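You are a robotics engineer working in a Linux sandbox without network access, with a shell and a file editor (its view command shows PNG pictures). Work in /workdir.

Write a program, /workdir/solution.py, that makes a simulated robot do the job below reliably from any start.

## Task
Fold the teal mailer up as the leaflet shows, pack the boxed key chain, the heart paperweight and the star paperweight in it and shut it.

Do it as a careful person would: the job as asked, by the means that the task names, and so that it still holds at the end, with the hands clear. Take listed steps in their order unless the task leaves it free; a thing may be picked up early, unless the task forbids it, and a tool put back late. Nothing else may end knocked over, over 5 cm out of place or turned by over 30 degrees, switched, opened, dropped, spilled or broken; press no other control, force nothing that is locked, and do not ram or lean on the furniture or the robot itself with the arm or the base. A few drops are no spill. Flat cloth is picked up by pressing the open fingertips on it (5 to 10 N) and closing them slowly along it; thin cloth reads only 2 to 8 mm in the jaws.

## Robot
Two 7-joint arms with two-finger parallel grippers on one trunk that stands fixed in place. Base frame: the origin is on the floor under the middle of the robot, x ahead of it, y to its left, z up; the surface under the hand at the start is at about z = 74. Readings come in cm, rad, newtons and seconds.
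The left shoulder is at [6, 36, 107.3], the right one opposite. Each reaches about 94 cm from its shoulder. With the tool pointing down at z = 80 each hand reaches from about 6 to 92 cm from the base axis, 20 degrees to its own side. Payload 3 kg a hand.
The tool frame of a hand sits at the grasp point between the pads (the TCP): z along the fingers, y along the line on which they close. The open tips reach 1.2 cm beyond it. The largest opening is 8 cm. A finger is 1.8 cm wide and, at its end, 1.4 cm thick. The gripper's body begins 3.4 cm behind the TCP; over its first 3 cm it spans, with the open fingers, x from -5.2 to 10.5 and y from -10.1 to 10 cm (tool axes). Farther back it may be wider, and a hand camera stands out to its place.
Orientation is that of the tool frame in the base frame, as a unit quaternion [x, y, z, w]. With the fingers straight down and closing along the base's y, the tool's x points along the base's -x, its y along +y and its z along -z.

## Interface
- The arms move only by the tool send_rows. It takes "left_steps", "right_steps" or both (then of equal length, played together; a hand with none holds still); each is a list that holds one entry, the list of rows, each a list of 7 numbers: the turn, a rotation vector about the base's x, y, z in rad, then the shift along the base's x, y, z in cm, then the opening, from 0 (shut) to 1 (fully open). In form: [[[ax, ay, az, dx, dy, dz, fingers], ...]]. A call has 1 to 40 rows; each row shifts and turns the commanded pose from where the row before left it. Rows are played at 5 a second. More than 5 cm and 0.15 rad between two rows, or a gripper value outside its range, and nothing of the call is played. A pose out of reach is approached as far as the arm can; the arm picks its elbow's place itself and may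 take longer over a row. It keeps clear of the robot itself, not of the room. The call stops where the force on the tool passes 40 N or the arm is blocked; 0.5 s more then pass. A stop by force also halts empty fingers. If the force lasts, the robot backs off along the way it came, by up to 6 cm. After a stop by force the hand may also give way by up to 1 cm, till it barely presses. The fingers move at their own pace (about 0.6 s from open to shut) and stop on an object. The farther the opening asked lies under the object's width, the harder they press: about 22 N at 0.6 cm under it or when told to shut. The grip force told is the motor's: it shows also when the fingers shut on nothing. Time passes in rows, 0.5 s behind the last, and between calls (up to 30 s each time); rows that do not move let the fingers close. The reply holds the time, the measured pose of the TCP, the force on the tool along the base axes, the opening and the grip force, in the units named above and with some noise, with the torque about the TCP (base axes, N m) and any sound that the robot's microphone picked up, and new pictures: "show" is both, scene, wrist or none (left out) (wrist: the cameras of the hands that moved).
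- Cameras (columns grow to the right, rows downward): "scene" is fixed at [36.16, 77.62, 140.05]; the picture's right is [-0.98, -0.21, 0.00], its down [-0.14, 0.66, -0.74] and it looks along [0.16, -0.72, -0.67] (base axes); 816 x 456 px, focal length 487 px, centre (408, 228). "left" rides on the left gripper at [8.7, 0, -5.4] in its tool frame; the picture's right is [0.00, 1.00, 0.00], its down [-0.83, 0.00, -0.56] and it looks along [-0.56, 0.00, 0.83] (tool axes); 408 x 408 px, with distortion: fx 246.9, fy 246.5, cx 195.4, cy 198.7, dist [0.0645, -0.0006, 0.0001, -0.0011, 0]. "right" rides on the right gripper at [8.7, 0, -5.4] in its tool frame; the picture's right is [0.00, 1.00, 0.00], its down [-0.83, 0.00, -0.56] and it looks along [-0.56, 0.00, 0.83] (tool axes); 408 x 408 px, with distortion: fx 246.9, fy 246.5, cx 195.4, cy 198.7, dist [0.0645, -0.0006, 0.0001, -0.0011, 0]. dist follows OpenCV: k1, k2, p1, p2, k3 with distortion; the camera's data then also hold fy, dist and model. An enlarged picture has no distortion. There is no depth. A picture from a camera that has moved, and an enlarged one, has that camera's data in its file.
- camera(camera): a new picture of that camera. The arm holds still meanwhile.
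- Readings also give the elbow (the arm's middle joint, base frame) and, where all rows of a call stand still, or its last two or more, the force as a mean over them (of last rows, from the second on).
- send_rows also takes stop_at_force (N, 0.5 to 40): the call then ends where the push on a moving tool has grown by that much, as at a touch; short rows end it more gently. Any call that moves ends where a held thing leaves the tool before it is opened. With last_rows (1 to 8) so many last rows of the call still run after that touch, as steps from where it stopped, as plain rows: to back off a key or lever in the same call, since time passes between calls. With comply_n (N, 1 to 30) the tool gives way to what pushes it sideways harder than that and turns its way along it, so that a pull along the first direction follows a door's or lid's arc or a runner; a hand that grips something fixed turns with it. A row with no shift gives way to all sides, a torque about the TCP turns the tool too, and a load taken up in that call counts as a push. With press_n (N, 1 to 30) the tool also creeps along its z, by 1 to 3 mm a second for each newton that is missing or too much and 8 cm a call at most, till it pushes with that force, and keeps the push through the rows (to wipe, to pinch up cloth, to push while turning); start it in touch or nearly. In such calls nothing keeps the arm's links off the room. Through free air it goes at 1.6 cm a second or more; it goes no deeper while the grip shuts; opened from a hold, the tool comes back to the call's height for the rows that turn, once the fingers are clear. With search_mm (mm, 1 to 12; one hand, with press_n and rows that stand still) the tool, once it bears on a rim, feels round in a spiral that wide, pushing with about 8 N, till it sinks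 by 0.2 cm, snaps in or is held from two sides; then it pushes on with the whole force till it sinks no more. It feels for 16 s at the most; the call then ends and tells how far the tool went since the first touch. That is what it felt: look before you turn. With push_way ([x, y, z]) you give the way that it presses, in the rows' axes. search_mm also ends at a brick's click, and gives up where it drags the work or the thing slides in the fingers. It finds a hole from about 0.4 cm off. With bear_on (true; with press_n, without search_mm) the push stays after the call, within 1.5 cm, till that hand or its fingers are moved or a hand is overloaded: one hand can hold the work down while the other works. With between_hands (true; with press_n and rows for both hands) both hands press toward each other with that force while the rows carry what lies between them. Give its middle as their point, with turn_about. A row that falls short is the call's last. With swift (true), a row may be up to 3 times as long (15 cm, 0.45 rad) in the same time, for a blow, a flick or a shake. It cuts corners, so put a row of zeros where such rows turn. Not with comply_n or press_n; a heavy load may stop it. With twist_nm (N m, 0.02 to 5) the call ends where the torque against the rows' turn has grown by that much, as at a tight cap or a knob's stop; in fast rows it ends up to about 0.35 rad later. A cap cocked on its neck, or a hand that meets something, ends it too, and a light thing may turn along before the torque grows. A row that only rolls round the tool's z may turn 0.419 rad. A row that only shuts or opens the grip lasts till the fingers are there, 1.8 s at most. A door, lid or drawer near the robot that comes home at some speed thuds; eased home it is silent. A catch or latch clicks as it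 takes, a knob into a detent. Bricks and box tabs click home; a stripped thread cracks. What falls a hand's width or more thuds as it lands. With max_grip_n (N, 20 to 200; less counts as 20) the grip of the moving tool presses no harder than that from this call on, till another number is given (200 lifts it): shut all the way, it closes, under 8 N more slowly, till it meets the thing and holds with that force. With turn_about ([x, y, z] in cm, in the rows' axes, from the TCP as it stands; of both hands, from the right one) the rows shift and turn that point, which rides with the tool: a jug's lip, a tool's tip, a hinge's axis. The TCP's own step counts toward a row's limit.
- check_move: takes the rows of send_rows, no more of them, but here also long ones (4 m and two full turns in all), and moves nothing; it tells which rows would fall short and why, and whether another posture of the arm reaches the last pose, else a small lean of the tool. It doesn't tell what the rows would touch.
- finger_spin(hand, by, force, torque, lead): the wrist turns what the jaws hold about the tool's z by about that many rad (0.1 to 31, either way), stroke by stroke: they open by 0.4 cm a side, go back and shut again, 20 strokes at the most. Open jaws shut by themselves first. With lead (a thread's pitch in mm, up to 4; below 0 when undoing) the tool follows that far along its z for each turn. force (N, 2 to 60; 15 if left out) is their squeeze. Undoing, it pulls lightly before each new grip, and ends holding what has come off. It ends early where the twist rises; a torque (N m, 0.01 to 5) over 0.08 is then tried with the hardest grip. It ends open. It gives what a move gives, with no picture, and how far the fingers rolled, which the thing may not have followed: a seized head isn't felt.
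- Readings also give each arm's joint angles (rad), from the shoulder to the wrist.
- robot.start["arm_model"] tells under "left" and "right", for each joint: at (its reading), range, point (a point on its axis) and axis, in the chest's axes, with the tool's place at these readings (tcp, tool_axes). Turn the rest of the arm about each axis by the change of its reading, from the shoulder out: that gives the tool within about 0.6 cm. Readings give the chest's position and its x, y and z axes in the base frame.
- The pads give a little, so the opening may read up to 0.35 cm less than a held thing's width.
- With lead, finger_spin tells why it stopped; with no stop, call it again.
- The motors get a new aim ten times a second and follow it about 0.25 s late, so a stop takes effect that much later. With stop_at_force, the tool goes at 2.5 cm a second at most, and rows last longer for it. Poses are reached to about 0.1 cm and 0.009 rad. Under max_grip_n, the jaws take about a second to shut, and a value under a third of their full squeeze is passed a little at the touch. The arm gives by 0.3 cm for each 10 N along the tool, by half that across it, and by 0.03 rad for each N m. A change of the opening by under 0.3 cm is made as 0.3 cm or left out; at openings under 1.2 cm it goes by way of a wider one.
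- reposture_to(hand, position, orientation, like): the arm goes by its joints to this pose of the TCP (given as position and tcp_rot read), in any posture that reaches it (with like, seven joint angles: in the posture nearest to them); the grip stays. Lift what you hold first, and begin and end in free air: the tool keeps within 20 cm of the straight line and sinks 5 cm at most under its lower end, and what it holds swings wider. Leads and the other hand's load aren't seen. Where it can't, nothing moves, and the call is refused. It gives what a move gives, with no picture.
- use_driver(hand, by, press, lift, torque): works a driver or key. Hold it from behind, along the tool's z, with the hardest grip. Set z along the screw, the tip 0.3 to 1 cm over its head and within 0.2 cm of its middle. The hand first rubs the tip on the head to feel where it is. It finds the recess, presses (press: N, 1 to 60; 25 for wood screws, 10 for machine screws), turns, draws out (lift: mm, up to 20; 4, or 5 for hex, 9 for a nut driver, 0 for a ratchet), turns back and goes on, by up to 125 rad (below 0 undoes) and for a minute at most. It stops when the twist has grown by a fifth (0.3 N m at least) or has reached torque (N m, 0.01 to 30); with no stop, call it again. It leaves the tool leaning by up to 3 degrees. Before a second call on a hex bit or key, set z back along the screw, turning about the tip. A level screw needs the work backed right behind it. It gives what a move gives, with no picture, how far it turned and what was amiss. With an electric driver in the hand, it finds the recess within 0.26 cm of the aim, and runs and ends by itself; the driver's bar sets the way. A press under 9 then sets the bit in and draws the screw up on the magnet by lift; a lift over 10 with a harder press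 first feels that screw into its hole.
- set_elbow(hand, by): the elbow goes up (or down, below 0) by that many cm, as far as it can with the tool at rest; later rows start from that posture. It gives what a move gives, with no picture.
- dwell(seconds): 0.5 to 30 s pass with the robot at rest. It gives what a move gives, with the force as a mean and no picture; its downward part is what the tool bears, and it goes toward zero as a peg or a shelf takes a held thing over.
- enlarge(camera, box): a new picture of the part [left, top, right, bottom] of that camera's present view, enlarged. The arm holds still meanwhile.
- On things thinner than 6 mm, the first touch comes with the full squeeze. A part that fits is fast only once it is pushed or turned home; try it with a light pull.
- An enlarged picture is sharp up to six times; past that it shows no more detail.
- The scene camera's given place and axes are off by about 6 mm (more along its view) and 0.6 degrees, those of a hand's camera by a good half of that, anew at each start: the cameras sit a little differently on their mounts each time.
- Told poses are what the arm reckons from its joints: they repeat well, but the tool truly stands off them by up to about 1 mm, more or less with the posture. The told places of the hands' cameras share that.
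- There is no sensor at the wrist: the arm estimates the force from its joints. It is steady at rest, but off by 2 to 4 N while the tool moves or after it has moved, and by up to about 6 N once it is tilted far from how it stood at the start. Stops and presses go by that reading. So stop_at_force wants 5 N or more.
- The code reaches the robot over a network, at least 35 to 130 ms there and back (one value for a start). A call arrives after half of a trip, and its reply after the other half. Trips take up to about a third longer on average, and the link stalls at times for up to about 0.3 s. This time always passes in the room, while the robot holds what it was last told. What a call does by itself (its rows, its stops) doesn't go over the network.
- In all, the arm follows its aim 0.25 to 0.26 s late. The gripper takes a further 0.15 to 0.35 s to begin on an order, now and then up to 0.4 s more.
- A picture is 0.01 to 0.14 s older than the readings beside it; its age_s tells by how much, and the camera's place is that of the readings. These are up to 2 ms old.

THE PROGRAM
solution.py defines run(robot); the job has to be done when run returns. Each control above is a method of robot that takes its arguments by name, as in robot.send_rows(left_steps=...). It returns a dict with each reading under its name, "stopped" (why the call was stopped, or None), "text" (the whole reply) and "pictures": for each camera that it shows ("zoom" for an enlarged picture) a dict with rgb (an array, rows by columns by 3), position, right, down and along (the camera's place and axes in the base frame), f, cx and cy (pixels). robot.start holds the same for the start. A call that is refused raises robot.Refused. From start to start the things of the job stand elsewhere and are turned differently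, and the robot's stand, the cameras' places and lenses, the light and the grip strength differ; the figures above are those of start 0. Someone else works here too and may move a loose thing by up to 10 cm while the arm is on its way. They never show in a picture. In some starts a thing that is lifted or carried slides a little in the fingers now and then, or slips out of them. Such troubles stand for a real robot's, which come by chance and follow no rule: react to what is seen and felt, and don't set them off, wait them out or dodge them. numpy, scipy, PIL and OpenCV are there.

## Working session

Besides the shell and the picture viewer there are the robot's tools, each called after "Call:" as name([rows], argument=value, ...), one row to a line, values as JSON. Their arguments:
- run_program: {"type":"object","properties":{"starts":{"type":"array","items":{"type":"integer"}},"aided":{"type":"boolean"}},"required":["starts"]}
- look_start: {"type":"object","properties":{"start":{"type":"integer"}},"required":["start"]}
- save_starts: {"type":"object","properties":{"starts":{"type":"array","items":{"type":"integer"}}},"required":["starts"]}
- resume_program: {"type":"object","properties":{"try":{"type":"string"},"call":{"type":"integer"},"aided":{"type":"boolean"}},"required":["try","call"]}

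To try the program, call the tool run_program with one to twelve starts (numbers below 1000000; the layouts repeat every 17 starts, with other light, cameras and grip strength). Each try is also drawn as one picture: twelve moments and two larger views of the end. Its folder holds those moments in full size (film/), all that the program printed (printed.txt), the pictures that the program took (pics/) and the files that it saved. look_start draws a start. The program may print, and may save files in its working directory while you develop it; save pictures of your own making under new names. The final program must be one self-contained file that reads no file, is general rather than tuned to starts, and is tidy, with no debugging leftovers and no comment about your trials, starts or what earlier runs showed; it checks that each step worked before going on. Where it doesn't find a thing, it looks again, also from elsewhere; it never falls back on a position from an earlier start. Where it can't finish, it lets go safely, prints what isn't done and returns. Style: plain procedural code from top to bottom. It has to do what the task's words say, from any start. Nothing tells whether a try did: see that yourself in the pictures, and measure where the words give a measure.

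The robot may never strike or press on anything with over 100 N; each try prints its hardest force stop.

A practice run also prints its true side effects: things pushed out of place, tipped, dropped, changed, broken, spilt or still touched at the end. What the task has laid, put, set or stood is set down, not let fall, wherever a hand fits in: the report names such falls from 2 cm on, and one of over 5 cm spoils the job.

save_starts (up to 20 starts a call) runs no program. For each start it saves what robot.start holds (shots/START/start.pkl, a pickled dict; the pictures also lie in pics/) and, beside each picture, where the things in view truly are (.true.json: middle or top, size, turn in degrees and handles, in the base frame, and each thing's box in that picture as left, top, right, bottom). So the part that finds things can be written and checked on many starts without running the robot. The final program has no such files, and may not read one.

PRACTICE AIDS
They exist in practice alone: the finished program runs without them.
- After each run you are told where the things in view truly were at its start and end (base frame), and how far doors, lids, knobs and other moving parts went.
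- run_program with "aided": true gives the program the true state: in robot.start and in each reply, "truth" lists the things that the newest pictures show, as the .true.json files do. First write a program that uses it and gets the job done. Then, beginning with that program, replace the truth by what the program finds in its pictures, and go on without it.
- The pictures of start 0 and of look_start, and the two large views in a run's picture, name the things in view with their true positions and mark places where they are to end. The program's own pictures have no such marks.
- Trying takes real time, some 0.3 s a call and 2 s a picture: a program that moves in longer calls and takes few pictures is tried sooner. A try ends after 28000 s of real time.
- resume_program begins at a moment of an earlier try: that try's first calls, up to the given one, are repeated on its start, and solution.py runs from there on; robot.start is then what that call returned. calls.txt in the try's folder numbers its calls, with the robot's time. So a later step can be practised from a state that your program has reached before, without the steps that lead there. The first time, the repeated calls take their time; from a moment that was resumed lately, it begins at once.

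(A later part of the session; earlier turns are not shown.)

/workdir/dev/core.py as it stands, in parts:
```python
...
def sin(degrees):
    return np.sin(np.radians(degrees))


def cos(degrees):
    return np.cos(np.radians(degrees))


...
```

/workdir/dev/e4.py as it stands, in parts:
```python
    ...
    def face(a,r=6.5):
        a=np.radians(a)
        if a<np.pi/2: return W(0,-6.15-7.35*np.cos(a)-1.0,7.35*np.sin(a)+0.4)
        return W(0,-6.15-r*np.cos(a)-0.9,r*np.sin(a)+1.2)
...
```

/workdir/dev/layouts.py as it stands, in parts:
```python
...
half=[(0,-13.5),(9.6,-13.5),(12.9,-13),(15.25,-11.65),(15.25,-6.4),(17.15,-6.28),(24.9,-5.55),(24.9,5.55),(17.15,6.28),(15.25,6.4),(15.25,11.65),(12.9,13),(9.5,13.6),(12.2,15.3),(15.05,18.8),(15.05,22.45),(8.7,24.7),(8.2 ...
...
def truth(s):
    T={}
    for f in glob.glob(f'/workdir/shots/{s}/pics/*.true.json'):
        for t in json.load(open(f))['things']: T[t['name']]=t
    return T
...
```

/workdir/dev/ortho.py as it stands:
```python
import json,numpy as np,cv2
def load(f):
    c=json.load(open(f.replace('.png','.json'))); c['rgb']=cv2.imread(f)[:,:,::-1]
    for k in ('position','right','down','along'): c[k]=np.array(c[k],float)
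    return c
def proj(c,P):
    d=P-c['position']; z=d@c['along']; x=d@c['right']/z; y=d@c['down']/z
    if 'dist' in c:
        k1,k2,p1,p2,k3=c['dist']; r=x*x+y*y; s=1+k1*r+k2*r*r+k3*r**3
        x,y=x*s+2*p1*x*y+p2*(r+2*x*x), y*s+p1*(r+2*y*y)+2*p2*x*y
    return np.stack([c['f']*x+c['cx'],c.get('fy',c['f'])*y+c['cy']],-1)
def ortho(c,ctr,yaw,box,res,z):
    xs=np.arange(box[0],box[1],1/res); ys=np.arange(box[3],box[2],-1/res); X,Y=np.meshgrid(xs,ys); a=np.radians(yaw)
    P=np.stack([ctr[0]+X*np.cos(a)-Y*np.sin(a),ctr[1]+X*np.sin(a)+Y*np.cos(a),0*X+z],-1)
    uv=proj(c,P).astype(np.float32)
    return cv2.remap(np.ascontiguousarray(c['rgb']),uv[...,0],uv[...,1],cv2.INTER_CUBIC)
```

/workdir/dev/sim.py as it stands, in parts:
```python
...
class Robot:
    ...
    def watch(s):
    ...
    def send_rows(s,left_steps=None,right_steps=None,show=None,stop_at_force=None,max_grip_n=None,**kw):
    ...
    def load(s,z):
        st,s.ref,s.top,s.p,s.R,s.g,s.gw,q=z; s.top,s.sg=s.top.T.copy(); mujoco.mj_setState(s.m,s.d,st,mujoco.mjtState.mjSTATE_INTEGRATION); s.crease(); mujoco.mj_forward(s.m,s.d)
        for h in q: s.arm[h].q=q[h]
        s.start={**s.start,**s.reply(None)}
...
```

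View /workdir/tmp/b.png

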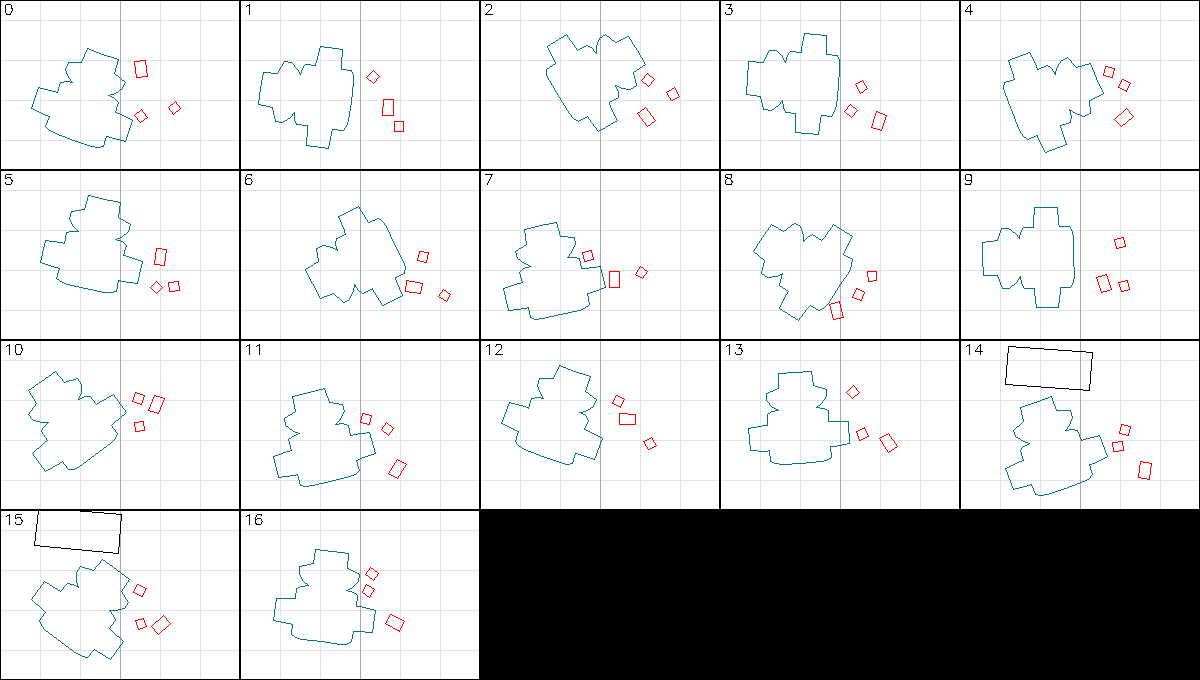

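View /workdir/tmp/a.png

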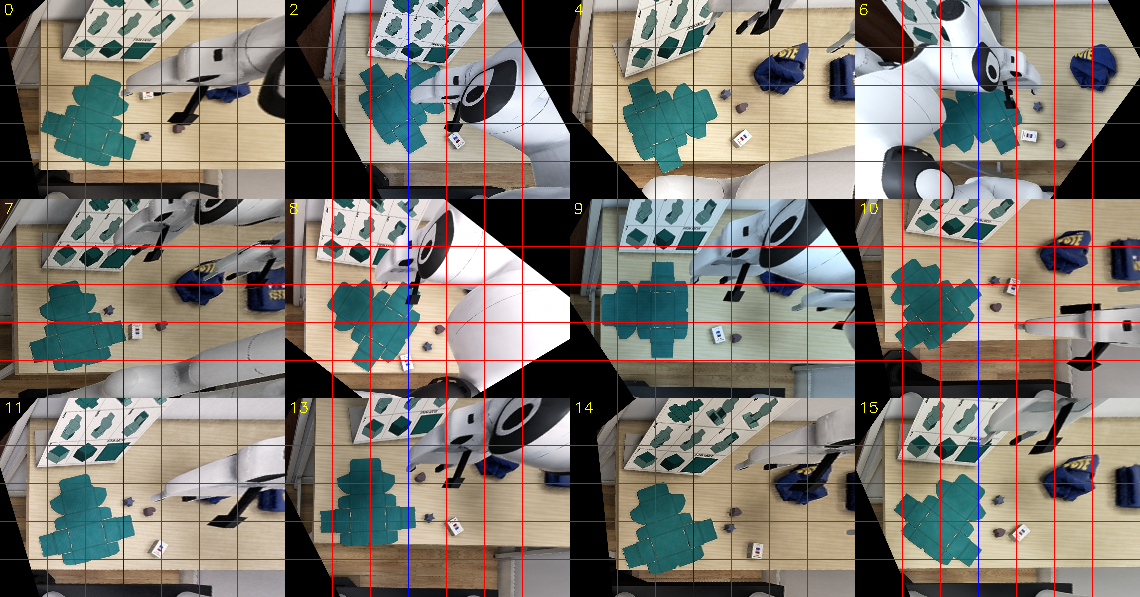

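```bash
cd /workdir/dev; python - <<'E'
import pickle,numpy as np,cv2
from layouts import truth
ims=[]
for s in range(17):
    st=pickle.load(open(f'/workdir/shots/{s}/start.pkl','rb')); T=truth(s)
    m=T['teal mailer']; a=np.radians(m['yaw'])
    print(s,m['centre'],m['yaw'],'area',np.round([m['centre'][0]-9*np.sin(a),m['centre'][1]+9*np.cos(a)],1),st['chest position'],st['left_position'],st['right_position'], st['left_tcp_rot'])
    if s in (1,2,4,8,9,10,12,14,15):
      for c in ('left','right'): ims.append(cv2.resize(st['pictures'][c]['rgb'][...,::-1],(204,204),interpolation=cv2.INTER_AREA))
print({k:(v if k!='rgb' else v.shape) for k,v in st['pictures']['left'].items()})
cv2.imwrite('/workdir/tmp/a.png',np.vstack([np.hstack(ims[i:i+6]) for i in range(0,18,6)]))
E
```

```text
0 [42.9, 19.2, 74.1] -109.0 area [51.4 16.3] [0.0, -0.0, 107.29] [51.82, 30.41, 105.15] [53.66, -22.01, 104.51] [0.0, 1.0, 0.0, 0.0]
1 [51.5, 18.1, 74.1] -8.0 area [52.8 27. ] [-0.0, -0.0, 107.31] [57.23, 24.4, 105.76] [63.59, -23.1, 102.17] [-0.001, 1.0, 0.0, 0.0]
2 [58.6, 9.0, 74.1] -149.0 area [63.2  1.3] [0.0, 0.01, 107.29] [51.8, 13.12, 107.32] [46.98, -29.39, 105.78] [-0.001, 1.0, 0.0, 0.0]
3 [58.3, 14.6, 74.1] -5.0 area [59.1 23.6] [0.0, 0.01, 107.3] [51.89, 22.25, 105.16] [56.34, -18.48, 99.95] [-0.001, 1.0, 0.0, 0.0]
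4 [49.0, 21.5, 74.1] -158.0 area [52.4 13.2] [-0.01, -0.01, 107.29] [55.68, 23.37, 103.71] [52.26, -15.82, 101.9] [-0.002, 1.0, 0.0, 0.0]
5 [54.3, 14.5, 74.1] -102.0 area [63.1 12.6] [0.0, -0.01, 107.32] [58.62, 16.2, 102.84] [58.56, -28.19, 98.88] [0.0, 1.0, 0.0, 0.0]
6 [57.3, -5.0, 74.1] 26.0 area [53.4  3.1] [0.01, -0.01, 107.29] [48.15, 5.86, 100.09] [46.08, -38.9, 101.74] [0.0, 1.0, 0.0, 0.0]
7 [41.1, 22.8, 74.1] -77.0 area [49.9 24.8] [-0.01, -0.0, 107.31] [58.01, 36.75, 102.62] [52.6, -8.88, 97.66] [0.0, 1.0, 0.0, -0.001]
8 [48.9, 12.3, 74.1] -33.0 area [53.8 19.8] [-0.0, -0.01, 107.28] [47.51, 25.5, 107.07] [64.65, -17.34, 104.8] [0.0, 1.0, 0.0, 0.0]
9 [56.5, 16.8, 74.1] 1.0 area [56.3 25.8] [0.0, -0.0, 107.29] [49.69, 21.64, 105.5] [45.78, -23.35, 97.52] [0.001, 1.0, 0.0, -0.001]
10 [53.8, 20.5, 74.1] -54.0 area [61.1 25.8] [0.01, 0.0, 107.3] [47.38, 19.95, 106.62] [58.86, -18.7, 103.51] [-0.001, 1.0, 0.0, 0.0]
11 [42.7, 18.2, 74.1] -76.0 area [51.4 20.4] [-0.0, 0.01, 107.29] [47.24, 24.52, 103.69] [53.32, -20.31, 106.8] [0.0, 1.0, 0.0, 0.0]
12 [54.8, 24.3, 74.1] -111.0 area [63.2 21.1] [0.0, -0.02, 107.29] [59.23, 26.03, 103.69] [55.28, -15.05, 98.95] [0.0, 1.0, 0.0, 0.0]
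13 [52.2, 20.6, 74.1] -86.0 area [61.2 21.2] [0.0, -0.01, 107.31] [56.69, 23.0, 103.86] [54.27, -24.75, 106.82] [0.0, 1.0, 0.0, 0.0]
14 [38.9, 12.0, 74.1] -71.0 area [47.4 14.9] [-0.02, -0.01, 107.29] [63.9, 13.83, 100.25] [43.48, -27.94, 98.3] [-0.001, 1.0, 0.0, 0.0]
15 [45.0, 21.5, 74.1] -127.0 area [52.2 16.1] [0.0, -0.0, 107.31] [62.99, 27.24, 99.79] [50.58, -13.43, 104.49] [0.0, 1.0, 0.0, 0.0]
16 [47.7, 18.1, 74.1] -97.0 area [56.6 17. ] [0.0, 0.01, 107.31] [58.89, 25.12, 98.76] [56.14, -22.72, 102.35] [0.0, 1.0, 0.0, 0.0]
{'position': array([ 50.23,  25.11, 104.06]), 'right': array([-1.1e-03,  1.0e+00,  6.0e-04]), 'down': array([8.265e-01, 6.000e-04, 5.629e-01]), 'along': array([ 0.5629,  0.0011, -0.8265]), 'f': 246.9, 'cx': 195.4, 'cy': 198.7, 'fy': 246.5, 'dist': array([ 0.0645, -0.0006,  0.0001, -0.0011,  0.    ]), 'model': 'radial', 'age_s': 0.025, 'rgb': (408, 408, 3)}
```

View /workdir/tmp/a.png

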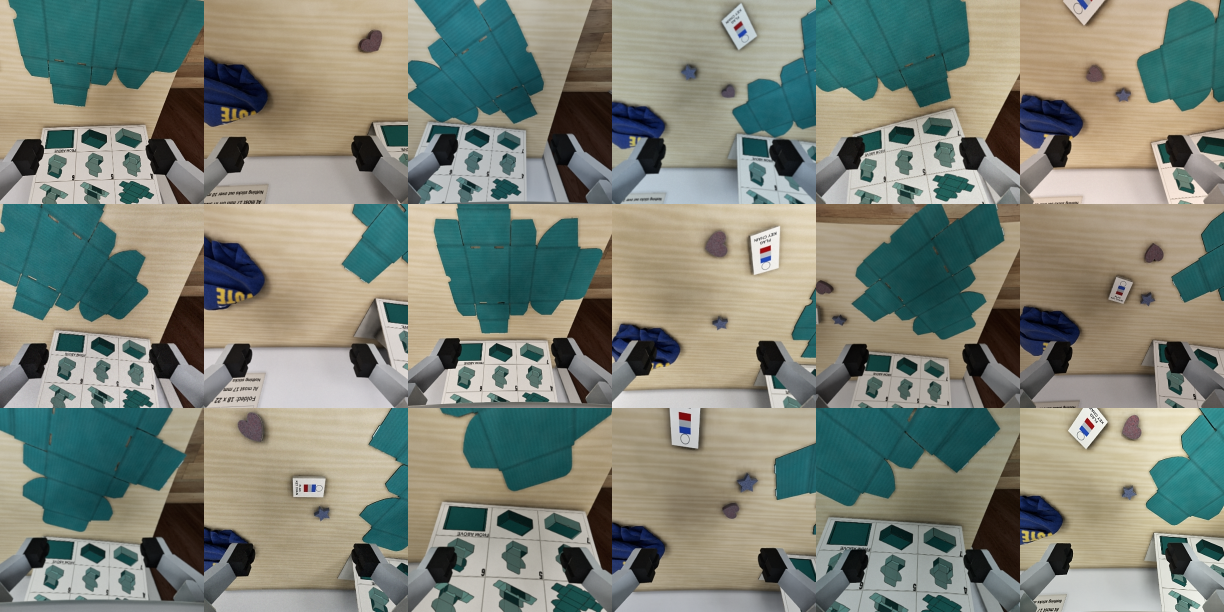

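```bash
cd /workdir/dev; python - <<'E'
import pickle,numpy as np,cv2,json
from layouts import truth
from ortho import ortho,proj
rows={n:[] for n in ('boxed key chain','heart paperweight','star paperweight')}
for s in range(17):
    st=pickle.load(open(f'/workdir/shots/{s}/start.pkl','rb')); T=truth(s); c=st['pictures']['right']
    for n in rows:
        t=T[n]; uv=proj(c,np.array(t['centre']))
        if (np.array(t['centre'])-c['position'])@c['along']>0 and 25<uv[0]<383 and 35<uv[1]<280:
            im=ortho(c,t['centre'],t['yaw'],(-5.5,5.5,-5.5,5.5),10,75.6)[...,::-1].copy(); cv2.putText(im,str(s),(2,10),0,.4,(0,0,255)); rows[n].append(im)
out=[]
for n,r in rows.items():
    r=(r+[r[0]*0]*12)[:12]; im=np.hstack(r); out.append(im)
    f=cv2.GaussianBlur(im.astype(float),(0,0),1.5)+5; b=np.log(f[...,0]/f[...,1])+0.3*np.log(f[...,0]/f[...,2]); 
    b=np.hstack([x-np.median(x) for x in np.split(b,12,1)]); out.append(cv2.cvtColor(np.clip(b*500+60,0,255).astype(np.uint8),cv2.COLOR_GRAY2BGR))
cv2.imwrite('/workdir/tmp/a.png',np.vstack(out))
E
```

```text
(no output)
```

View /workdir/tmp/a.png

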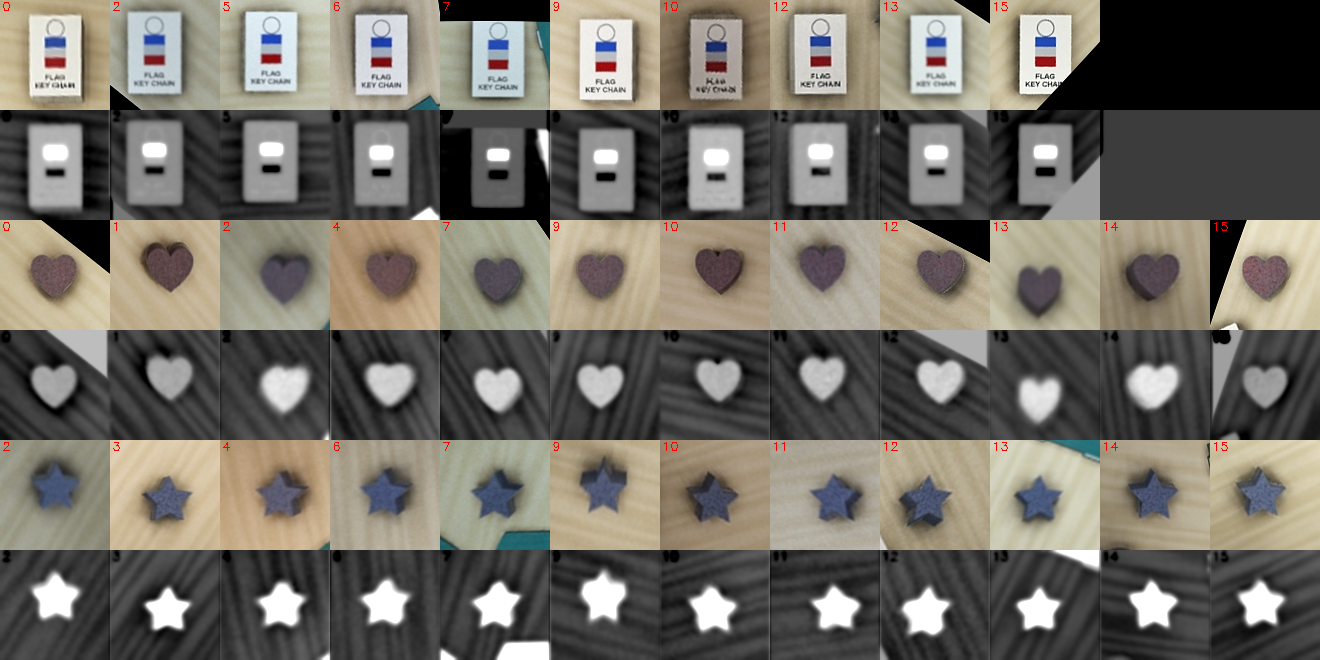

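```bash
mkdir -p /workdir/dev/v2 && cd /workdir/dev/v2 && cat > a_core.py <<'E'
"""Fold the teal mailer, pack the three things in it and shut it.

Lengths are in cm and angles in degrees. Places are given in the mailer's frame: the origin is on the table under the
middle of its base, X runs along its length, Y toward the lid and Z up. A side is -1 (left) or 1 (right), for the hands
as well as for the mailer's parts; an end is -1 (front) or 1 (back).
"""
from types import SimpleNamespace

import cv2
import numpy as np
from scipy.ndimage import map_coordinates
from scipy.optimize import least_squares
from scipy.spatial.transform import Rotation

LEFT, RIGHT = -1, 1
FRONT, BACK = -1, 1
HAND = {LEFT: 'left', RIGHT: 'right'}
X, Y, Z = np.eye(3)
TABLE = 74.0
HALF = 0.145  # half the card's thickness
WORK_PLACE, WORK_YAW = np.array([48.0, 10.0, TABLE]), -90.0  # where both hands reach all round the mailer

job = SimpleNamespace()


class Failed(Exception):
    """A step did not work."""


# ---------------------------------------------------------------- geometry

def vec(*parts):
    return np.array(parts, float)


def unit(v):
    return v / np.linalg.norm(v)


def sin(degrees):
    return np.sin(np.radians(degrees))


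def cos(degrees):
    return np.cos(np.radians(degrees))


def wrap(degrees, period=360):
    return (degrees + period / 2) % period - period / 2


def turn(axis, degrees):
    return cv2.Rodrigues(unit(axis) * np.radians(degrees))[0]


def tool(along, camera):
    """Tool axes with the fingers pointing along one way and the camera on the given side."""
    z = unit(along)
    x = unit(camera - z * (z @ camera))
    return np.column_stack([x, np.cross(z, x), z])


def between(keys, count):
    """Evenly spaced values from key to key, without the first key."""
    keys = np.array(keys, float)
    return [a + (b - a) * k / count for a, b in zip(keys, keys[1:]) for k in range(1, count + 1)]


# ---------------------------------------------------------------- motion

def note(reply):
    job.reading.update(reply)
    job.heard += reply['text'].count('click')
    watch(reply)  # dev
    return reply


def measured(side):
    name = HAND[side]
    return vec(*job.reading[name + '_position']), Rotation.from_quat(job.reading[name + '_tcp_rot']).as_matrix()


def width(side):
    return job.reading[HAND[side] + '_grip_width']


def aim_of(side):
    """The commanded pose of a hand in the mailer's frame."""
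    place, axes, _ = job.aim[side]
    frame = turn(Z, job.yaw)
    return frame.T @ (place - job.origin), frame.T @ axes


def base_step(side, place=None, axes=None, opening=None, pace=4.0, rows=1):
    """A way of one leg, given in the base frame; pace is in cm a row, and what is left out stays as it is."""
    return [{side: (place, axes, opening, pace, rows)}]


def step(side, place=None, axes=None, opening=None, pace=4.0, rows=1):
    """A way of one leg, given in the mailer's frame."""
    frame = turn(Z, job.yaw)
    return base_step(side, None if place is None else job.origin + frame @ place,
                     None if axes is None else frame @ axes, opening, pace, rows)


def through(leg, keys, count):
    """The way that a function of some values gives while they go from key to key."""
    return sum((leg(*values) for values in between(keys, count)), [])


def both(first, second):
    """Two ways played at the same time, leg by leg."""
    count = max(len(first), len(second))
    return [{**a, **b} for a, b in zip(first + [{}] * count, second + [{}] * count)][:count]


def rows_of(legs, aim, split=True):
    """The rows of each hand for a way; aim holds the commanded poses and is carried along."""
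    rows = {side: [] for leg in legs for side in leg}
    for leg in legs:
        change, count = {}, 1
        for side in rows:
            old = aim[side]
            *new, pace, least = leg.get(side, (None, None, None, 1, 1))
            aim[side] = tuple(a if b is None else b for a, b in zip(old, new))
            spin, shift = Rotation.from_matrix(aim[side][1] @ old[1].T).as_rotvec(), aim[side][0] - old[0]
            change[side] = np.concatenate([spin, shift])
            if split:
                count = max(count, least, int(np.ceil(max(np.linalg.norm(shift) / pace, np.linalg.norm(spin) / 0.145))))
        for side in rows:
            rows[side] += [[*map(float, change[side] / count), float(np.clip(aim[side][2] / 8, 0, 1))]] * count
    return rows


def move(legs, **options):
    """Play a way; it fails where a call is stopped or a hand falls short."""
    rows = rows_of(legs, job.aim)
    total = len(next(iter(rows.values())))
    size = int(np.ceil(total / np.ceil(total / 40)))
    for first in range(0, total, size):
        steps = {HAND[side] + '_steps': [rows[side][first:first + size]] for side in rows}
        reply = note(job.robot.send_rows(**steps, **options))
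        if reply['stopped']:
            job.aim = {side: (*measured(side), job.aim[side][2]) for side in HAND}
            raise Failed('a move was stopped: %s' % reply['stopped'])
    for side in rows:
        if np.linalg.norm(measured(side)[0] - job.aim[side][0]) > 1.7:
            job.aim[side] = (*measured(side), job.aim[side][2])
            raise Failed('the %s hand fell short of its aim' % HAND[side])


def reachable(legs):
    rows = rows_of(legs, dict(job.aim), split=False)
    text = job.robot.check_move(**{HAND[side] + '_steps': [rows[side]] for side in rows})['text']
    print('CHECK', text[:600])  # dev
    return 'short' not in text


def need(condition, complaint):
    if not condition:
        raise Failed(complaint)
E
cat > b_see.py <<'E'


# ---------------------------------------------------------------- seeing the mailer

def outline(corners, side=1, end=1):
    """Points about 0.8 cm apart round a polygon, mirrored to the given side and end."""
    corners = np.array(corners + corners[:1], float) * (side, end)
    points = [a + (b - a) * part for a, b in zip(corners, corners[1:])
              for part in np.linspace(0, 1, 1 + int(np.linalg.norm(b - a) / 0.8), endpoint=False)]
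    return np.column_stack([points, np.zeros(len(points))])


def symmetric(half):
    return half + [(-x, y) for x, y in half[::-1]]


def net():
    """The panels of the blank as it lies flat: parent, a point on the crease, the crease's axis and the outline."""
    ear = [(9.5, 13.35), (12.9, 13), (15.25, 11.65), (15.25, 6.9), (14.8, 6.4), (9.5, 6.4)]
    wing = [(8.68, 13.75), (9.5, 13.8), (11, 14.5), (12.2, 15.3), (13.5, 16.7), (15.05, 18.8), (15.05, 22.45), (8.68, 24.7)]
    notch = [(9.6, -6.15), (9.6, -13.5), (1.1, -13.5), (0.7, -12.7), (0.1, -12.4)]
    panels = {'base': (None, 0 * X, X, outline(symmetric([(9.82, -6.15), (9.82, 6.15)]))),
              'front': ('base', -6.15 * Y, -X, outline(symmetric(notch))),
              'back': ('base', 6.15 * Y, X, outline(symmetric([(9.6, 6.15), (9.6, 13.44)]))),
              'lid': ('back', 13.44 * Y, X, outline(symmetric([(8.68, 13.44), (8.68, 25.4)]))),
              'tuck': ('lid', 25.4 * Y, X, outline(symmetric([(8.2, 25.4), (8.2, 30.05), (7.6, 31.45), (6.2, 32.05)])))}
    for side in HAND:
        for name, parent, crease, corners, end in (
                ('front ear', 'front', 9.5, ear, FRONT), ('back ear', 'back', 9.5, ear, BACK), ('wing', 'lid', 8.68, wing, 1),
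                ('outer', 'base', 9.82, [(9.82, -6.28), (17.15, -6.28), (17.15, 6.28), (9.82, 6.28)], 1),
                ('top', ('outer', side), 17.15, [(17.15, -5.95), (17.8, -5.95), (17.8, 5.95), (17.15, 5.95)], 1),
                ('inner', ('top', side), 17.8, [(17.8, -5.85), (24.9, -5.55), (24.9, 5.55), (17.8, 5.85)], 1)):
            panels[name, side] = (parent, side * crease * X, -side * Y, outline(corners, side, end))
    return panels


PANELS = net()


def faces(origin, yaw, angle, eye):
    """For each panel, the outline of the face that is turned to the eye, in the base frame."""
    frames, outlines = {None: (turn(Z, yaw), origin + HALF * Z)}, []
    for name, (parent, crease, axis, points) in PANELS.items():
        axes, shift = frames[parent]
        folded = axes @ turn(axis, angle[name])
        frames[name] = folded, shift + (axes - folded) @ crease
        points = points @ folded.T + frames[name][1]
        outlines.append(points + folded[:, 2] * HALF * np.sign((eye - points[0]) @ folded[:, 2]))
    return outlines


def pixels(view, points, error=None):
    """Where points of the base frame lie in a picture; error is the turn and shift of the camera on its mount."""
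    error = job.camera_error[view.side] if error is None else error
    x, y, z = ((points - view.eye) @ view.axes @ cv2.Rodrigues(error[:3] / 50)[0] + error[3:]).T
    x, y = np.clip(x / np.maximum(z, 1), -2.5, 2.5), np.clip(y / np.maximum(z, 1), -2.5, 2.5)
    k1, k2, p1, p2, k3 = view.distortion
    r = x * x + y * y
    scale = 1 + r * (k1 + r * (k2 + r * k3))
    x, y = x * scale + 2 * p1 * x * y + p2 * (r + 2 * x * x), y * scale + p1 * (r + 2 * y * y) + 2 * p2 * x * y
    return np.column_stack([x, y]) * view.focal + view.centre


def painted(shape, polygons):
    mask = np.zeros(shape, np.uint8)
    for polygon in polygons:
        cv2.fillPoly(mask, [np.round(polygon * 16).astype(np.int32)], 1, shift=4)
    return mask


def sample(image, points, outside=0):
    return map_coordinates(image, points.T[::-1], order=1, cval=outside)


def hands_in(view):
    """The part of a picture that the hands may cover."""
    polygons = []
    for side in HAND:
        place, axes = measured(side)
        pad = width(side) / 2
        blocks = [((-1.2, 1.2), (way * (pad - 0.3), way * (pad + thick)), length)
                  for way in (-1, 1) for thick, length in ((1.7, (-1, 1.5)), (3, (-3.4, -1)))]
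        if side != view.side:
            blocks += [((-3.5, 3.5), (-10.5, 10.5), (-10, -3.2)), ((-5.5, 10.8), (-2.6, 2.6), (-10, -4.2)),
                       ((-5, 5), (-5, 5), (-28, -10))]
        for block in blocks:
            corners = place + np.stack(np.meshgrid(*block), -1).reshape(-1, 3) @ axes.T
            if ((corners - view.eye) @ view.axes[:, 2]).max() > 1:
                polygons.append(cv2.convexHull(pixels(view, corners).astype(np.float32))[:, 0])
    return painted(view.teal.shape, polygons) > 0


def take_picture(side):
    picture = note(job.robot.camera(camera=HAND[side]))['pictures'][HAND[side]]
    view = SimpleNamespace(side=side, eye=vec(*picture['position']), distortion=picture['dist'],
                           axes=np.column_stack([picture[name] for name in ('right', 'down', 'along')]),
                           focal=vec(picture['f'], picture['fy']), centre=vec(picture['cx'], picture['cy']))
    view.rgb = cv2.GaussianBlur(picture['rgb'].astype(np.float32), (0, 0), 0.7)
    red, green, blue = np.moveaxis(view.rgb, -1, 0)
    teal = ((green - red > 0.2 * (green + red) + 2) & (green > 0.7 * blue)).astype(np.uint8)
    view.teal = cv2.morphologyEx(teal, cv2.MORPH_CLOSE, np.ones((3, 3)))
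    inside, outside = (cv2.distanceTransform(mask, cv2.DIST_L2, cv2.DIST_MASK_PRECISE) for mask in (view.teal, 1 - view.teal))
    view.off_edge = np.where(view.teal, 0.5 - inside, outside - 0.5)
    view.seen = (~hands_in(view) | (view.off_edge < -3)).astype(np.float32)
    view.vote = view.seen * (2.0 * view.teal - 1)
    keep_view(view, picture)  # dev
    return view


def from_above(view, image, height, cell):
    """A picture redrawn as a map of the level at that height; a cell's column and row give its x and y."""
    x, y = np.meshgrid(np.arange(0, 100, cell), np.arange(-70, 70, cell))
    where = pixels(view, np.column_stack([x.ravel(), y.ravel(), np.full(x.size, TABLE + height)]))
    return cv2.remap(image, where.reshape(*x.shape, 2).astype(np.float32), None, cv2.INTER_LINEAR)


def search_mailer(view):
    """Try the mailer, folded as far as it is, at every place and turn."""
    votes = from_above(view, view.vote, 0, 1)
    best = 0
    for yaw in range(-180, 180, 4):
        shape = painted((71, 71), [face[:, :2] for face in faces(vec(35, 35, 0), yaw, job.angle, 99 * Z)])
        match = cv2.filter2D(votes, -1, shape.astype(np.float32), borderType=cv2.BORDER_CONSTANT)
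        if match.max() > best:
            best, (row, column) = match.max(), np.unravel_index(match.argmax(), match.shape)
            job.origin, job.yaw = vec(column, row - 70, TABLE), yaw
    return best / shape.sum()


def rim_points(view, outlines):
    """Tells for each point of the outlines whether it is in sight and on the mailer's silhouette."""
    polygons = [pixels(view, points) for points in outlines]
    mask, on_rim = painted(view.teal.shape, polygons).astype(np.float32), []
    for polygon in polygons:
        along = np.roll(polygon, -1, 0) - np.roll(polygon, 1, 0)
        across = 3 * along[:, ::-1] * (1, -1) / (np.linalg.norm(along, axis=1, keepdims=True) + 1e-6)
        free = np.minimum(sample(mask, polygon + across, 1), sample(mask, polygon - across, 1)) == 0
        on_rim.append(free & (sample(view.seen, polygon + across) + sample(view.seen, polygon - across) > 1.9))
    return np.concatenate(on_rim)


def fit_mailer(views, creases=(), calibrate=False):
    """Fit the mailer's place, its turn and the given creases to the teal silhouettes; tells how much of the rim then fits."""
    expected = vec(*job.origin[:2], job.yaw, *(job.angle[name] for name in creases), *job.camera_error[LEFT], *job.camera_error[RIGHT])
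    count = len(expected) if calibrate else 3 + len(creases)
    spread = vec(3, 3, 8, *[15] * len(creases), *[1.5] * 12)[:count]

    def adopt(values):
        values = np.concatenate([values, expected[count:]])
        job.origin, job.yaw = vec(*values[:2], TABLE), values[2]
        job.angle.update(zip(creases, values[3:]))
        job.camera_error = {LEFT: values[-12:-6], RIGHT: values[-6:]}

    def outlines(view):
        return faces(job.origin, job.yaw, job.angle, view.eye)

    def misses(values):
        adopt(values)
        gaps = [sample(view.off_edge, pixels(view, np.vstack(outlines(view))[rim]), 9) for view, rim in zip(views, rims)]
        return np.concatenate(gaps + [(values - expected[:count]) / spread])

    values = expected[:count]
    for scale in (8, 4, 2, 1):
        rims = [rim_points(view, outlines(view)) for view in views]
        values = least_squares(misses, values, loss='cauchy', f_scale=scale, x_scale=spread, max_nfev=12).x
        gaps = misses(values)[:-count]
    return np.mean(np.abs(gaps) < 2.5) if len(gaps) > 40 else 0
E
cat > ../vt.py <<'E'
import pickle,sys,time,numpy as np,cv2
from layouts import truth
def prog(*files):
    g={}; exec(compile(''.join(open(f'/workdir/dev/v2/{f}.py').read() for f in files),'prog','exec'),g); return g
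class Still:
    def __init__(s,st): s.start=st
    def camera(s,camera): return {**s.start,'text':''}
def overlay(g,view,rgb):
    job=g['job']; im=rgb[...,::-1].copy(); im[view.seen==0]//=2; o=g['faces'](job.origin,job.yaw,job.angle,view.eye); rim=g['rim_points'](view,o); P=g['pixels'](view,np.vstack(o))
    for p,r in zip(P,rim):
        if r: cv2.circle(im,tuple(np.round(p*16).astype(int)),16,(0,0,255),-1,cv2.LINE_AA,4)
    return im
if __name__=='__main__':
    g=prog('a_core','b_see'); g['watch']=g['keep_view']=lambda *a:0; globals().update(g); ims=[]
    for s in range(17):
        st=pickle.load(open(f'/workdir/shots/{s}/start.pkl','rb')); m=truth(s)['teal mailer']
        job.robot=Still(st); job.reading=dict(st); job.heard=0; job.camera_error={-1:np.zeros(6),1:np.zeros(6)}; job.angle=dict.fromkeys(PANELS,0.)
        t=time.process_time(); v=take_picture(-1); q=search_mailer(v); t1=time.process_time(); f=fit_mailer([v]); 
        print(s,'%.2f %.2f'%(q,f),np.round(job.origin[:2]-m['centre'][:2],2),'%.1f'%wrap(job.yaw-m['yaw']),'%.1f %.1f'%(t1-t,time.process_time()-t1),end=' | ')
        f=fit_mailer([v],(),True); print('%.2f'%f,np.round(job.origin[:2]-m['centre'][:2],2),'%.1f'%wrap(job.yaw-m['yaw']),job.camera_error[-1].round(2))
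        ims.append(overlay(g,v,st['pictures']['left']['rgb']))
    cv2.imwrite('/workdir/tmp/a.png',np.hstack([ims[2],ims[9],ims[10]]))
E
cd ..; python vt.py
```

```text
0 0.57 1.00 [-0.18 -0.23] 0.9 0.2 0.1 | 1.00 [-0.31  0.17] 0.6 [-0.06  0.16  0.08 -0.15  0.21 -0.15]
1 0.63 1.00 [-0.49 -0.45] -0.2 0.2 0.1 | 1.00 [-0.83 -1.01] -0.3 [ 0.14 -0.33  0.03  0.34  0.2  -0.1 ]
2 0.81 0.83 [-0.59 -0.67] 0.6 0.2 0.1 | 1.00 [-0.1  0.1] 0.4 [-0.28  0.66  0.06 -0.   -0.19  0.86]
3 0.80 1.00 [-0.01 -0.37] 0.2 0.2 0.1 | 1.00 [ 0.27 -0.72] 0.2 [-0.31 -0.07 -0.16  0.22 -0.14  0.2 ]
4 0.56 1.00 [-0.02 -0.12] -0.1 0.2 0.1 | 1.00 [-0.04  0.44] -0.5 [ 0.45  0.22  0.12 -0.15 -0.43  0.43]
5 0.72 1.00 [-0.25  0.2 ] -0.3 0.2 0.1 | 1.00 [-0.27 -0.07] 0.0 [ 0.   -0.11 -0.3   0.06 -0.01  0.17]
6 0.78 0.88 [-0.86 -0.25] 0.4 0.2 0.1 | 1.00 [-0.21 -0.24] 0.5 [-0.71  0.02 -0.11  0.16  0.08  0.25]
7 0.35 1.00 [-0.41 -0.05] 0.4 0.2 0.1 | 1.00 [-0.83 -0.17] 0.4 [ 0.29 -0.13 -0.12  0.03  0.26 -0.04]
8 0.79 1.00 [-0.12 -0.05] 0.1 0.2 0.1 | 1.00 [-0.32 -0.18] 0.2 [ 0.17 -0.13 -0.14 -0.    0.07 -0.02]
9 0.79 0.59 [ 0.3  -0.43] -0.4 0.2 0.1 | 1.00 [ 0.14 -0.43] -0.5 [-0.22 -0.08 -0.08  0.1  -0.17  0.9 ]
10 0.85 1.00 [0.56 0.02] 0.3 0.2 0.1 | 1.00 [0.58 0.19] 0.2 [-0.04  0.04  0.   -0.07 -0.16  0.32]
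11 0.71 0.96 [-0.49  0.04] -0.7 0.2 0.1 | 1.00 [-0.46 -0.47] -0.7 [ 0.05 -0.19 -0.08  0.31  0.07 -0.6 ]
12 0.65 0.70 [-1.27 -0.47] 0.1 0.2 0.1 | 1.00 [-0.45  0.22] 0.3 [-0.18 -0.22 -0.13 -0.7  -0.54  1.02]
13 0.71 0.99 [-0.6 -0.4] -0.1 0.2 0.1 | 1.00 [-0.26 -0.48] -0.3 [-0.19 -0.18 -0.01  0.08 -0.21  0.3 ]
14 0.22 0.99 [-0.67  0.57] -0.8 0.2 0.1 | 0.99 [-0.64  1.26] -0.4 [-0.16  0.43  0.14 -0.51  0.25 -0.35]
15 0.33 1.00 [0.05 0.1 ] -0.5 0.2 0.1 | 1.00 [0.04 0.06] -0.6 [ 0.04 -0.05  0.04  0.04 -0.02 -0.  ]
16 0.52 1.00 [-0.31  0.26] 0.3 0.2 0.1 | 1.00 [-0.22 -0.16] 0.4 [-0.09 -0.23 -0.11  0.22  0.   -0.01]
```

View /workdir/tmp/a.png

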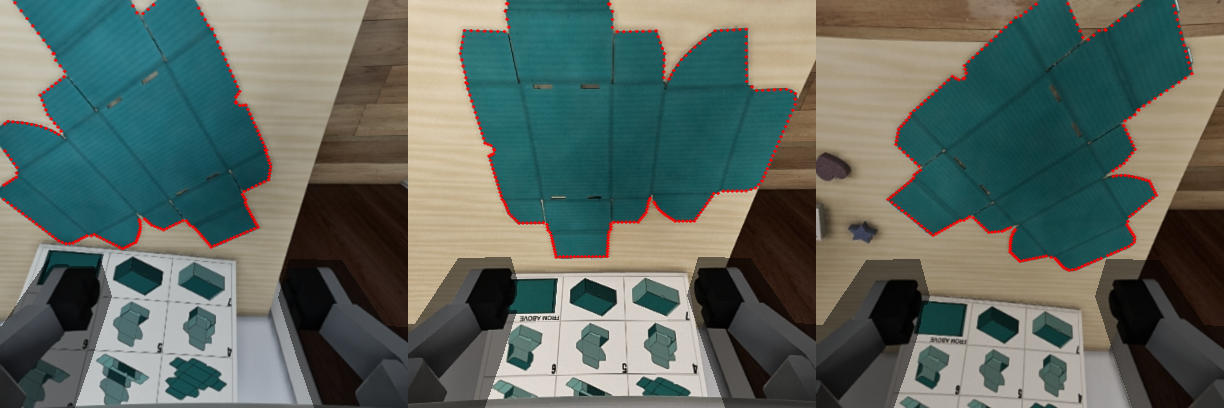

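```bash
cd /workdir/runs; for r in 032 040 043 045; do echo == $r; grep -E '^#' ${r}_start*/printed.txt | cut -d'|' -f1,2 | cut -c1-130 | head -48; done | grep -vE '^#[0-9]+ +[0-9]+ (14[0-9]|15[0-9]|16[0-9]):' | head -120
```

```text
== 032
#2   2 over: d 0.0,0.0,0.1 0/0 |  
#10  14 prise: d 0.7,-0.2,0.2 -1/0 | lw14 
#18  28 prise: d 0.5,-0.0,0.2 -1/0 | lw22 
#21  34 hook: d 0.1,0.1,0.1 0/0 | lw64 
#23  36 drag: d -0.1,-0.1,0.2 0/0 |  
#26  42 lowered: d 0.0,0.2,1.4 0/7 | B3 lid4 
#28  44 pinched: d 0.1,-0.0,0.6 0/4 | lid0 F45 
#30  48 released: d 0.1,0.1,0.2 0/0 | B-0 F35 
#32  52 hold: d 0.1,0.1,0.1 0/0 |  
#34  54 75: d 0.2,0.3,0.2 1/0 | B9 lw59 lid4 
#36  57 95: d 0.4,-2.3,0.3 2/1 | B66 lw30 lid-9 F33 
#38  60 138: d 0.4,-2.3,0.3 2/1 | B43 lw24 lid-4 
#41  70 front: d 0.4,-2.3,0.3 2/1 | B36 lid0 
#43  72 left: d 0.4,-2.3,0.3 2/1 |  
#45  75 88: d 0.4,-2.3,0.3 2/1 | B27 lw22 lid-2 
#47  80 holds: d 0.4,-2.3,0.3 2/1 |  
#49  86 upright: d 3.3,-1.9,2.5 8/9 | B52 lw-4 lo2 lid24 lt2 li2 F26 
#51  88 free: d 4.2,-5.1,0.2 17/0 | B27 lw4 lo0 lid11 
#53  92 ear ready: d 0.0,-5.1,0.2 17/0 |  
#55  94 ear in: d 0.0,-5.1,0.2 17/0 |  
#57  95 ear free: d 0.0,-5.1,0.2 17/0 |  
#59  99 ear ready: d -0.1,-4.7,1.9 14/16 | B21 lw-2 
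#61 101 ear 35: d -0.1,-4.7,1.9 14/16 |  
#63 103 ear 90: d -0.1,-4.7,1.9 14/16 |  
#65 105 ear 125: d -0.1,-4.7,1.9 14/16 |  
#67 106 ear 165: d -0.1,-4.7,1.9 14/16 |  
#70 109 ear free: d -0.1,-4.7,1.9 14/16 |  
#72 112 round wing: d -0.1,-4.7,1.9 14/16 |  
#74 117 up: d -0.1,-4.7,1.9 14/16 |  
#76 119 stands: d -0.1,-4.7,1.9 14/16 |  
#79 125 under: d 0.0,-4.6,2.2 14/19 |  
#81 126 down: d 0.0,-4.7,1.9 14/17 |  
#83 131 upright: d 0.0,-4.7,1.9 14/16 |  
#85 133 let go: d 0.0,-4.7,1.9 14/16 |  
#87 137 90: d 0.0,-4.7,1.9 14/16 |  
#91 139 180: d 0.0,-4.7,1.9 14/16 |  
#93 140 240: d 0.0,-4.7,1.9 14/16 |  
#95 142 squeezed: d 0.0,-4.7,1.9 14/16 |  
#97 147 pressed: d 0.0,-4.7,1.9 14/16 |  
#99 150 open: d 0.0,-4.7,1.9 14/16 | lt0 
== 040
#3  42 lowered: d 0.0,0.2,1.4 0/7 | lw64 lid4 B3 
#5  44 pinched: d 0.0,0.2,0.3 0/1 | lid0 B1 F49 
#7  48 122: d 0.0,0.1,0.1 0/0 | F121 
#21  62 held: d 0.1,0.4,0.1 1/0 | F160 lfe-68 rfe-68 
#23  65 released: d 0.2,0.1,0.2 0/0 | F94 lfe-34 rfe-34 
#25  69 holds: d 0.2,0.1,0.1 0/0 | F87 
#28  80 138: d -0.0,-0.2,0.1 1/0 | lw27 lid-97 B135 
#30  83 80: d 0.1,-0.1,0.1 1/0 | lw33 lid-42 B77 
#32  85 free: d 0.1,-0.1,0.2 0/0 | B64 
#35  89 ear ready: d 0.0,0.0,0.2 0/0 | lid-48 
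#37  94 ear in: d 0.1,0.1,0.2 -1/0 | lfe161 
#39  96 ear free: d 0.1,0.1,0.2 -1/0 | lfe90 
#41 101 ear ready: d 0.1,0.1,0.2 0/0 |  
#43 103 ear 40: d 0.1,0.1,0.2 0/0 | lbe48 B88 
#45 106 ear 100: d 0.0,0.1,0.2 0/0 | lbe109 B61 
#47 108 ear 130: d 0.0,0.1,0.1 0/0 | lbe128 B58 
#49 111 ear squeezed: d 0.0,0.0,0.1 0/0 | lbe172 lid-52 B86 
#52 114 front free: d 0.1,0.2,0.2 1/0 |  
#55 122 ear ready: d 0.2,0.3,0.2 1/0 |  
#57 124 ear 40: d 0.2,0.3,0.2 1/0 | rbe55 
#59 127 ear 100: d 0.2,0.4,0.2 2/0 | rbe114 
#61 128 ear 130: d 0.2,0.4,0.2 2/0 | rbe137 
#63 131 ear squeezed: d 0.1,0.1,0.2 0/0 | rbe172 
#66 134 ear free: d -0.1,0.3,0.2 -1/0 | lbe104 
#70 141 under: d 0.0,0.3,0.2 -1/0 | lt9 li9 
#72 142 down: d 0.2,0.6,0.1 -2/0 | lo2 li14 
#74 147 upright: d 0.0,0.6,0.2 -2/0 | lo88 lt14 li7 
#76 150 let go: d -0.1,0.6,0.2 -2/0 | lt8 li2 
#78 154 90: d -0.1,0.6,0.2 -2/0 | lt12 li5 
#82 156 180: d -0.1,0.6,0.1 -2/0 | lt68 
#84 158 240: d -0.1,0.6,0.1 -2/0 | lbe98 B88 lt88 li39 
#86 159 down: d -0.1,0.6,0.1 -2/0 | lbe93 lt99 li49 
#88 160 w 2: d -0.1,0.6,0.1 -2/0 | lbe91 lt96 
#90 162 w 1.3: d -0.1,0.6,0.2 -2/0 | lt80 lfe90 
#92 164 squeezed: d -0.1,0.6,0.1 -2/0 | lt72 
#94 166 pressed: d -0.1,0.6,0.1 -2/0 |  
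#96 167 STOP: d -0.1,0.6,0.1 -2/0 | lt92 
== 043
#2 136 holds: d -0.2,0.3,0.2 -1/0 | rbe172 B88 lw34 lbe104 lid-52 lfe90 F86 
#5 142 lifted: d 0.2,-0.3,2.7 -3/20 | B91 rw2 
#7 143 under: d 0.2,-0.2,2.7 -3/20 |  
#9 146 down: d 0.1,0.4,0.2 -2/0 | B87 lt8 li7 lo14 
#11 151 upright: d 0.1,0.4,0.2 -2/0 | lo90 rfe-28 
#13 153 let go: d 0.1,0.4,0.2 -2/0 | lt1 li1 lo45 
#15 157 90: d 0.1,0.5,0.2 -2/0 | lt9 li8 lo86 
#17 159 180: d 0.1,0.5,0.1 -2/0 | lt88 li14 
#19 160 240: d 0.1,0.5,0.2 -2/0 | lt93 li37 lbe93 lo90 
#21 162 down: d 0.1,0.5,0.2 -2/0 | lt98 li51 lbe92 
#23 164 w 1.3: d 0.0,0.5,0.1 -2/0 | lt74 li98 lbe90 
#25 166 squeezed: d 0.1,0.5,0.1 -2/0 | lt70 li110 
#27 168 pressed: d 0.1,0.5,0.1 -2/0 |  
#29 170 open: d 0.1,0.5,0.2 -2/0 | li97 
#31 172 off: d 0.0,0.5,0.2 -2/0 | lt52 li62 lo51 lfe88 
#33 172 look: d 0.0,0.5,0.2 -2/0 |  
#36 178 STOP: d 0.0,0.7,0.1 -3/0 | lt44 li74 lbe97 lo53 lfe94 
== 045
#3 166 0.9: d 0.1,0.0,0.1 0/0 | rbe172 li102 lo90 lfe90 lt78 lbe90 B87 F86 lid-52 lw34 
#6 167 4.4 is 4.69: d 0.1,0.0,0.1 0/0 | li100 lt80 
#9 168 4.2 is 4.51: d 0.1,0.0,0.1 0/0 |  
#12 169 4.0 is 4.34: d 0.1,0.0,0.1 0/0 |  
#15 170 3.8 is 4.30: d 0.1,0.0,0.1 0/0 |  
#18 172 3.6 is 4.28: d 0.1,0.0,0.1 0/0 |  
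#21 173 3.4 is 4.23: d 0.1,0.0,0.1 0/0 | li94 lt87 F88 
#24 175 open: d 0.1,0.0,0.1 0/0 | li91 lt89 
#27 177 off: d 0.0,0.0,0.2 0/0 |  
#30 186 holds: d 0.0,0.0,0.1 0/0 |  
#32 188 ear free: d 0.0,0.0,0.2 0/0 | rbe104 
#35 191 look: d 0.0,0.0,0.2 0/0 | rfe-28 
#37 194 ear ready: d 0.0,0.0,0.2 0/0 |  
#39 199 ear in: d 0.0,0.0,0.2 0/1 | rfe159 
#41 201 ear free: d 0.0,0.0,0.2 0/0 | rfe89 
#44 206 lifted: d 0.1,0.8,3.1 0/21 | ro-6 F90 ri2 
#46 208 under: d -0.0,0.8,3.1 0/21 |  
#48 211 down: d 0.0,-0.1,0.4 1/2 | ro14 rt7 ri6 
#50 216 upright: d 0.0,-0.1,0.3 0/2 | ro90 
#52 218 let go: d 0.0,-0.1,0.3 0/2 | ro45 rt1 ri1 
```

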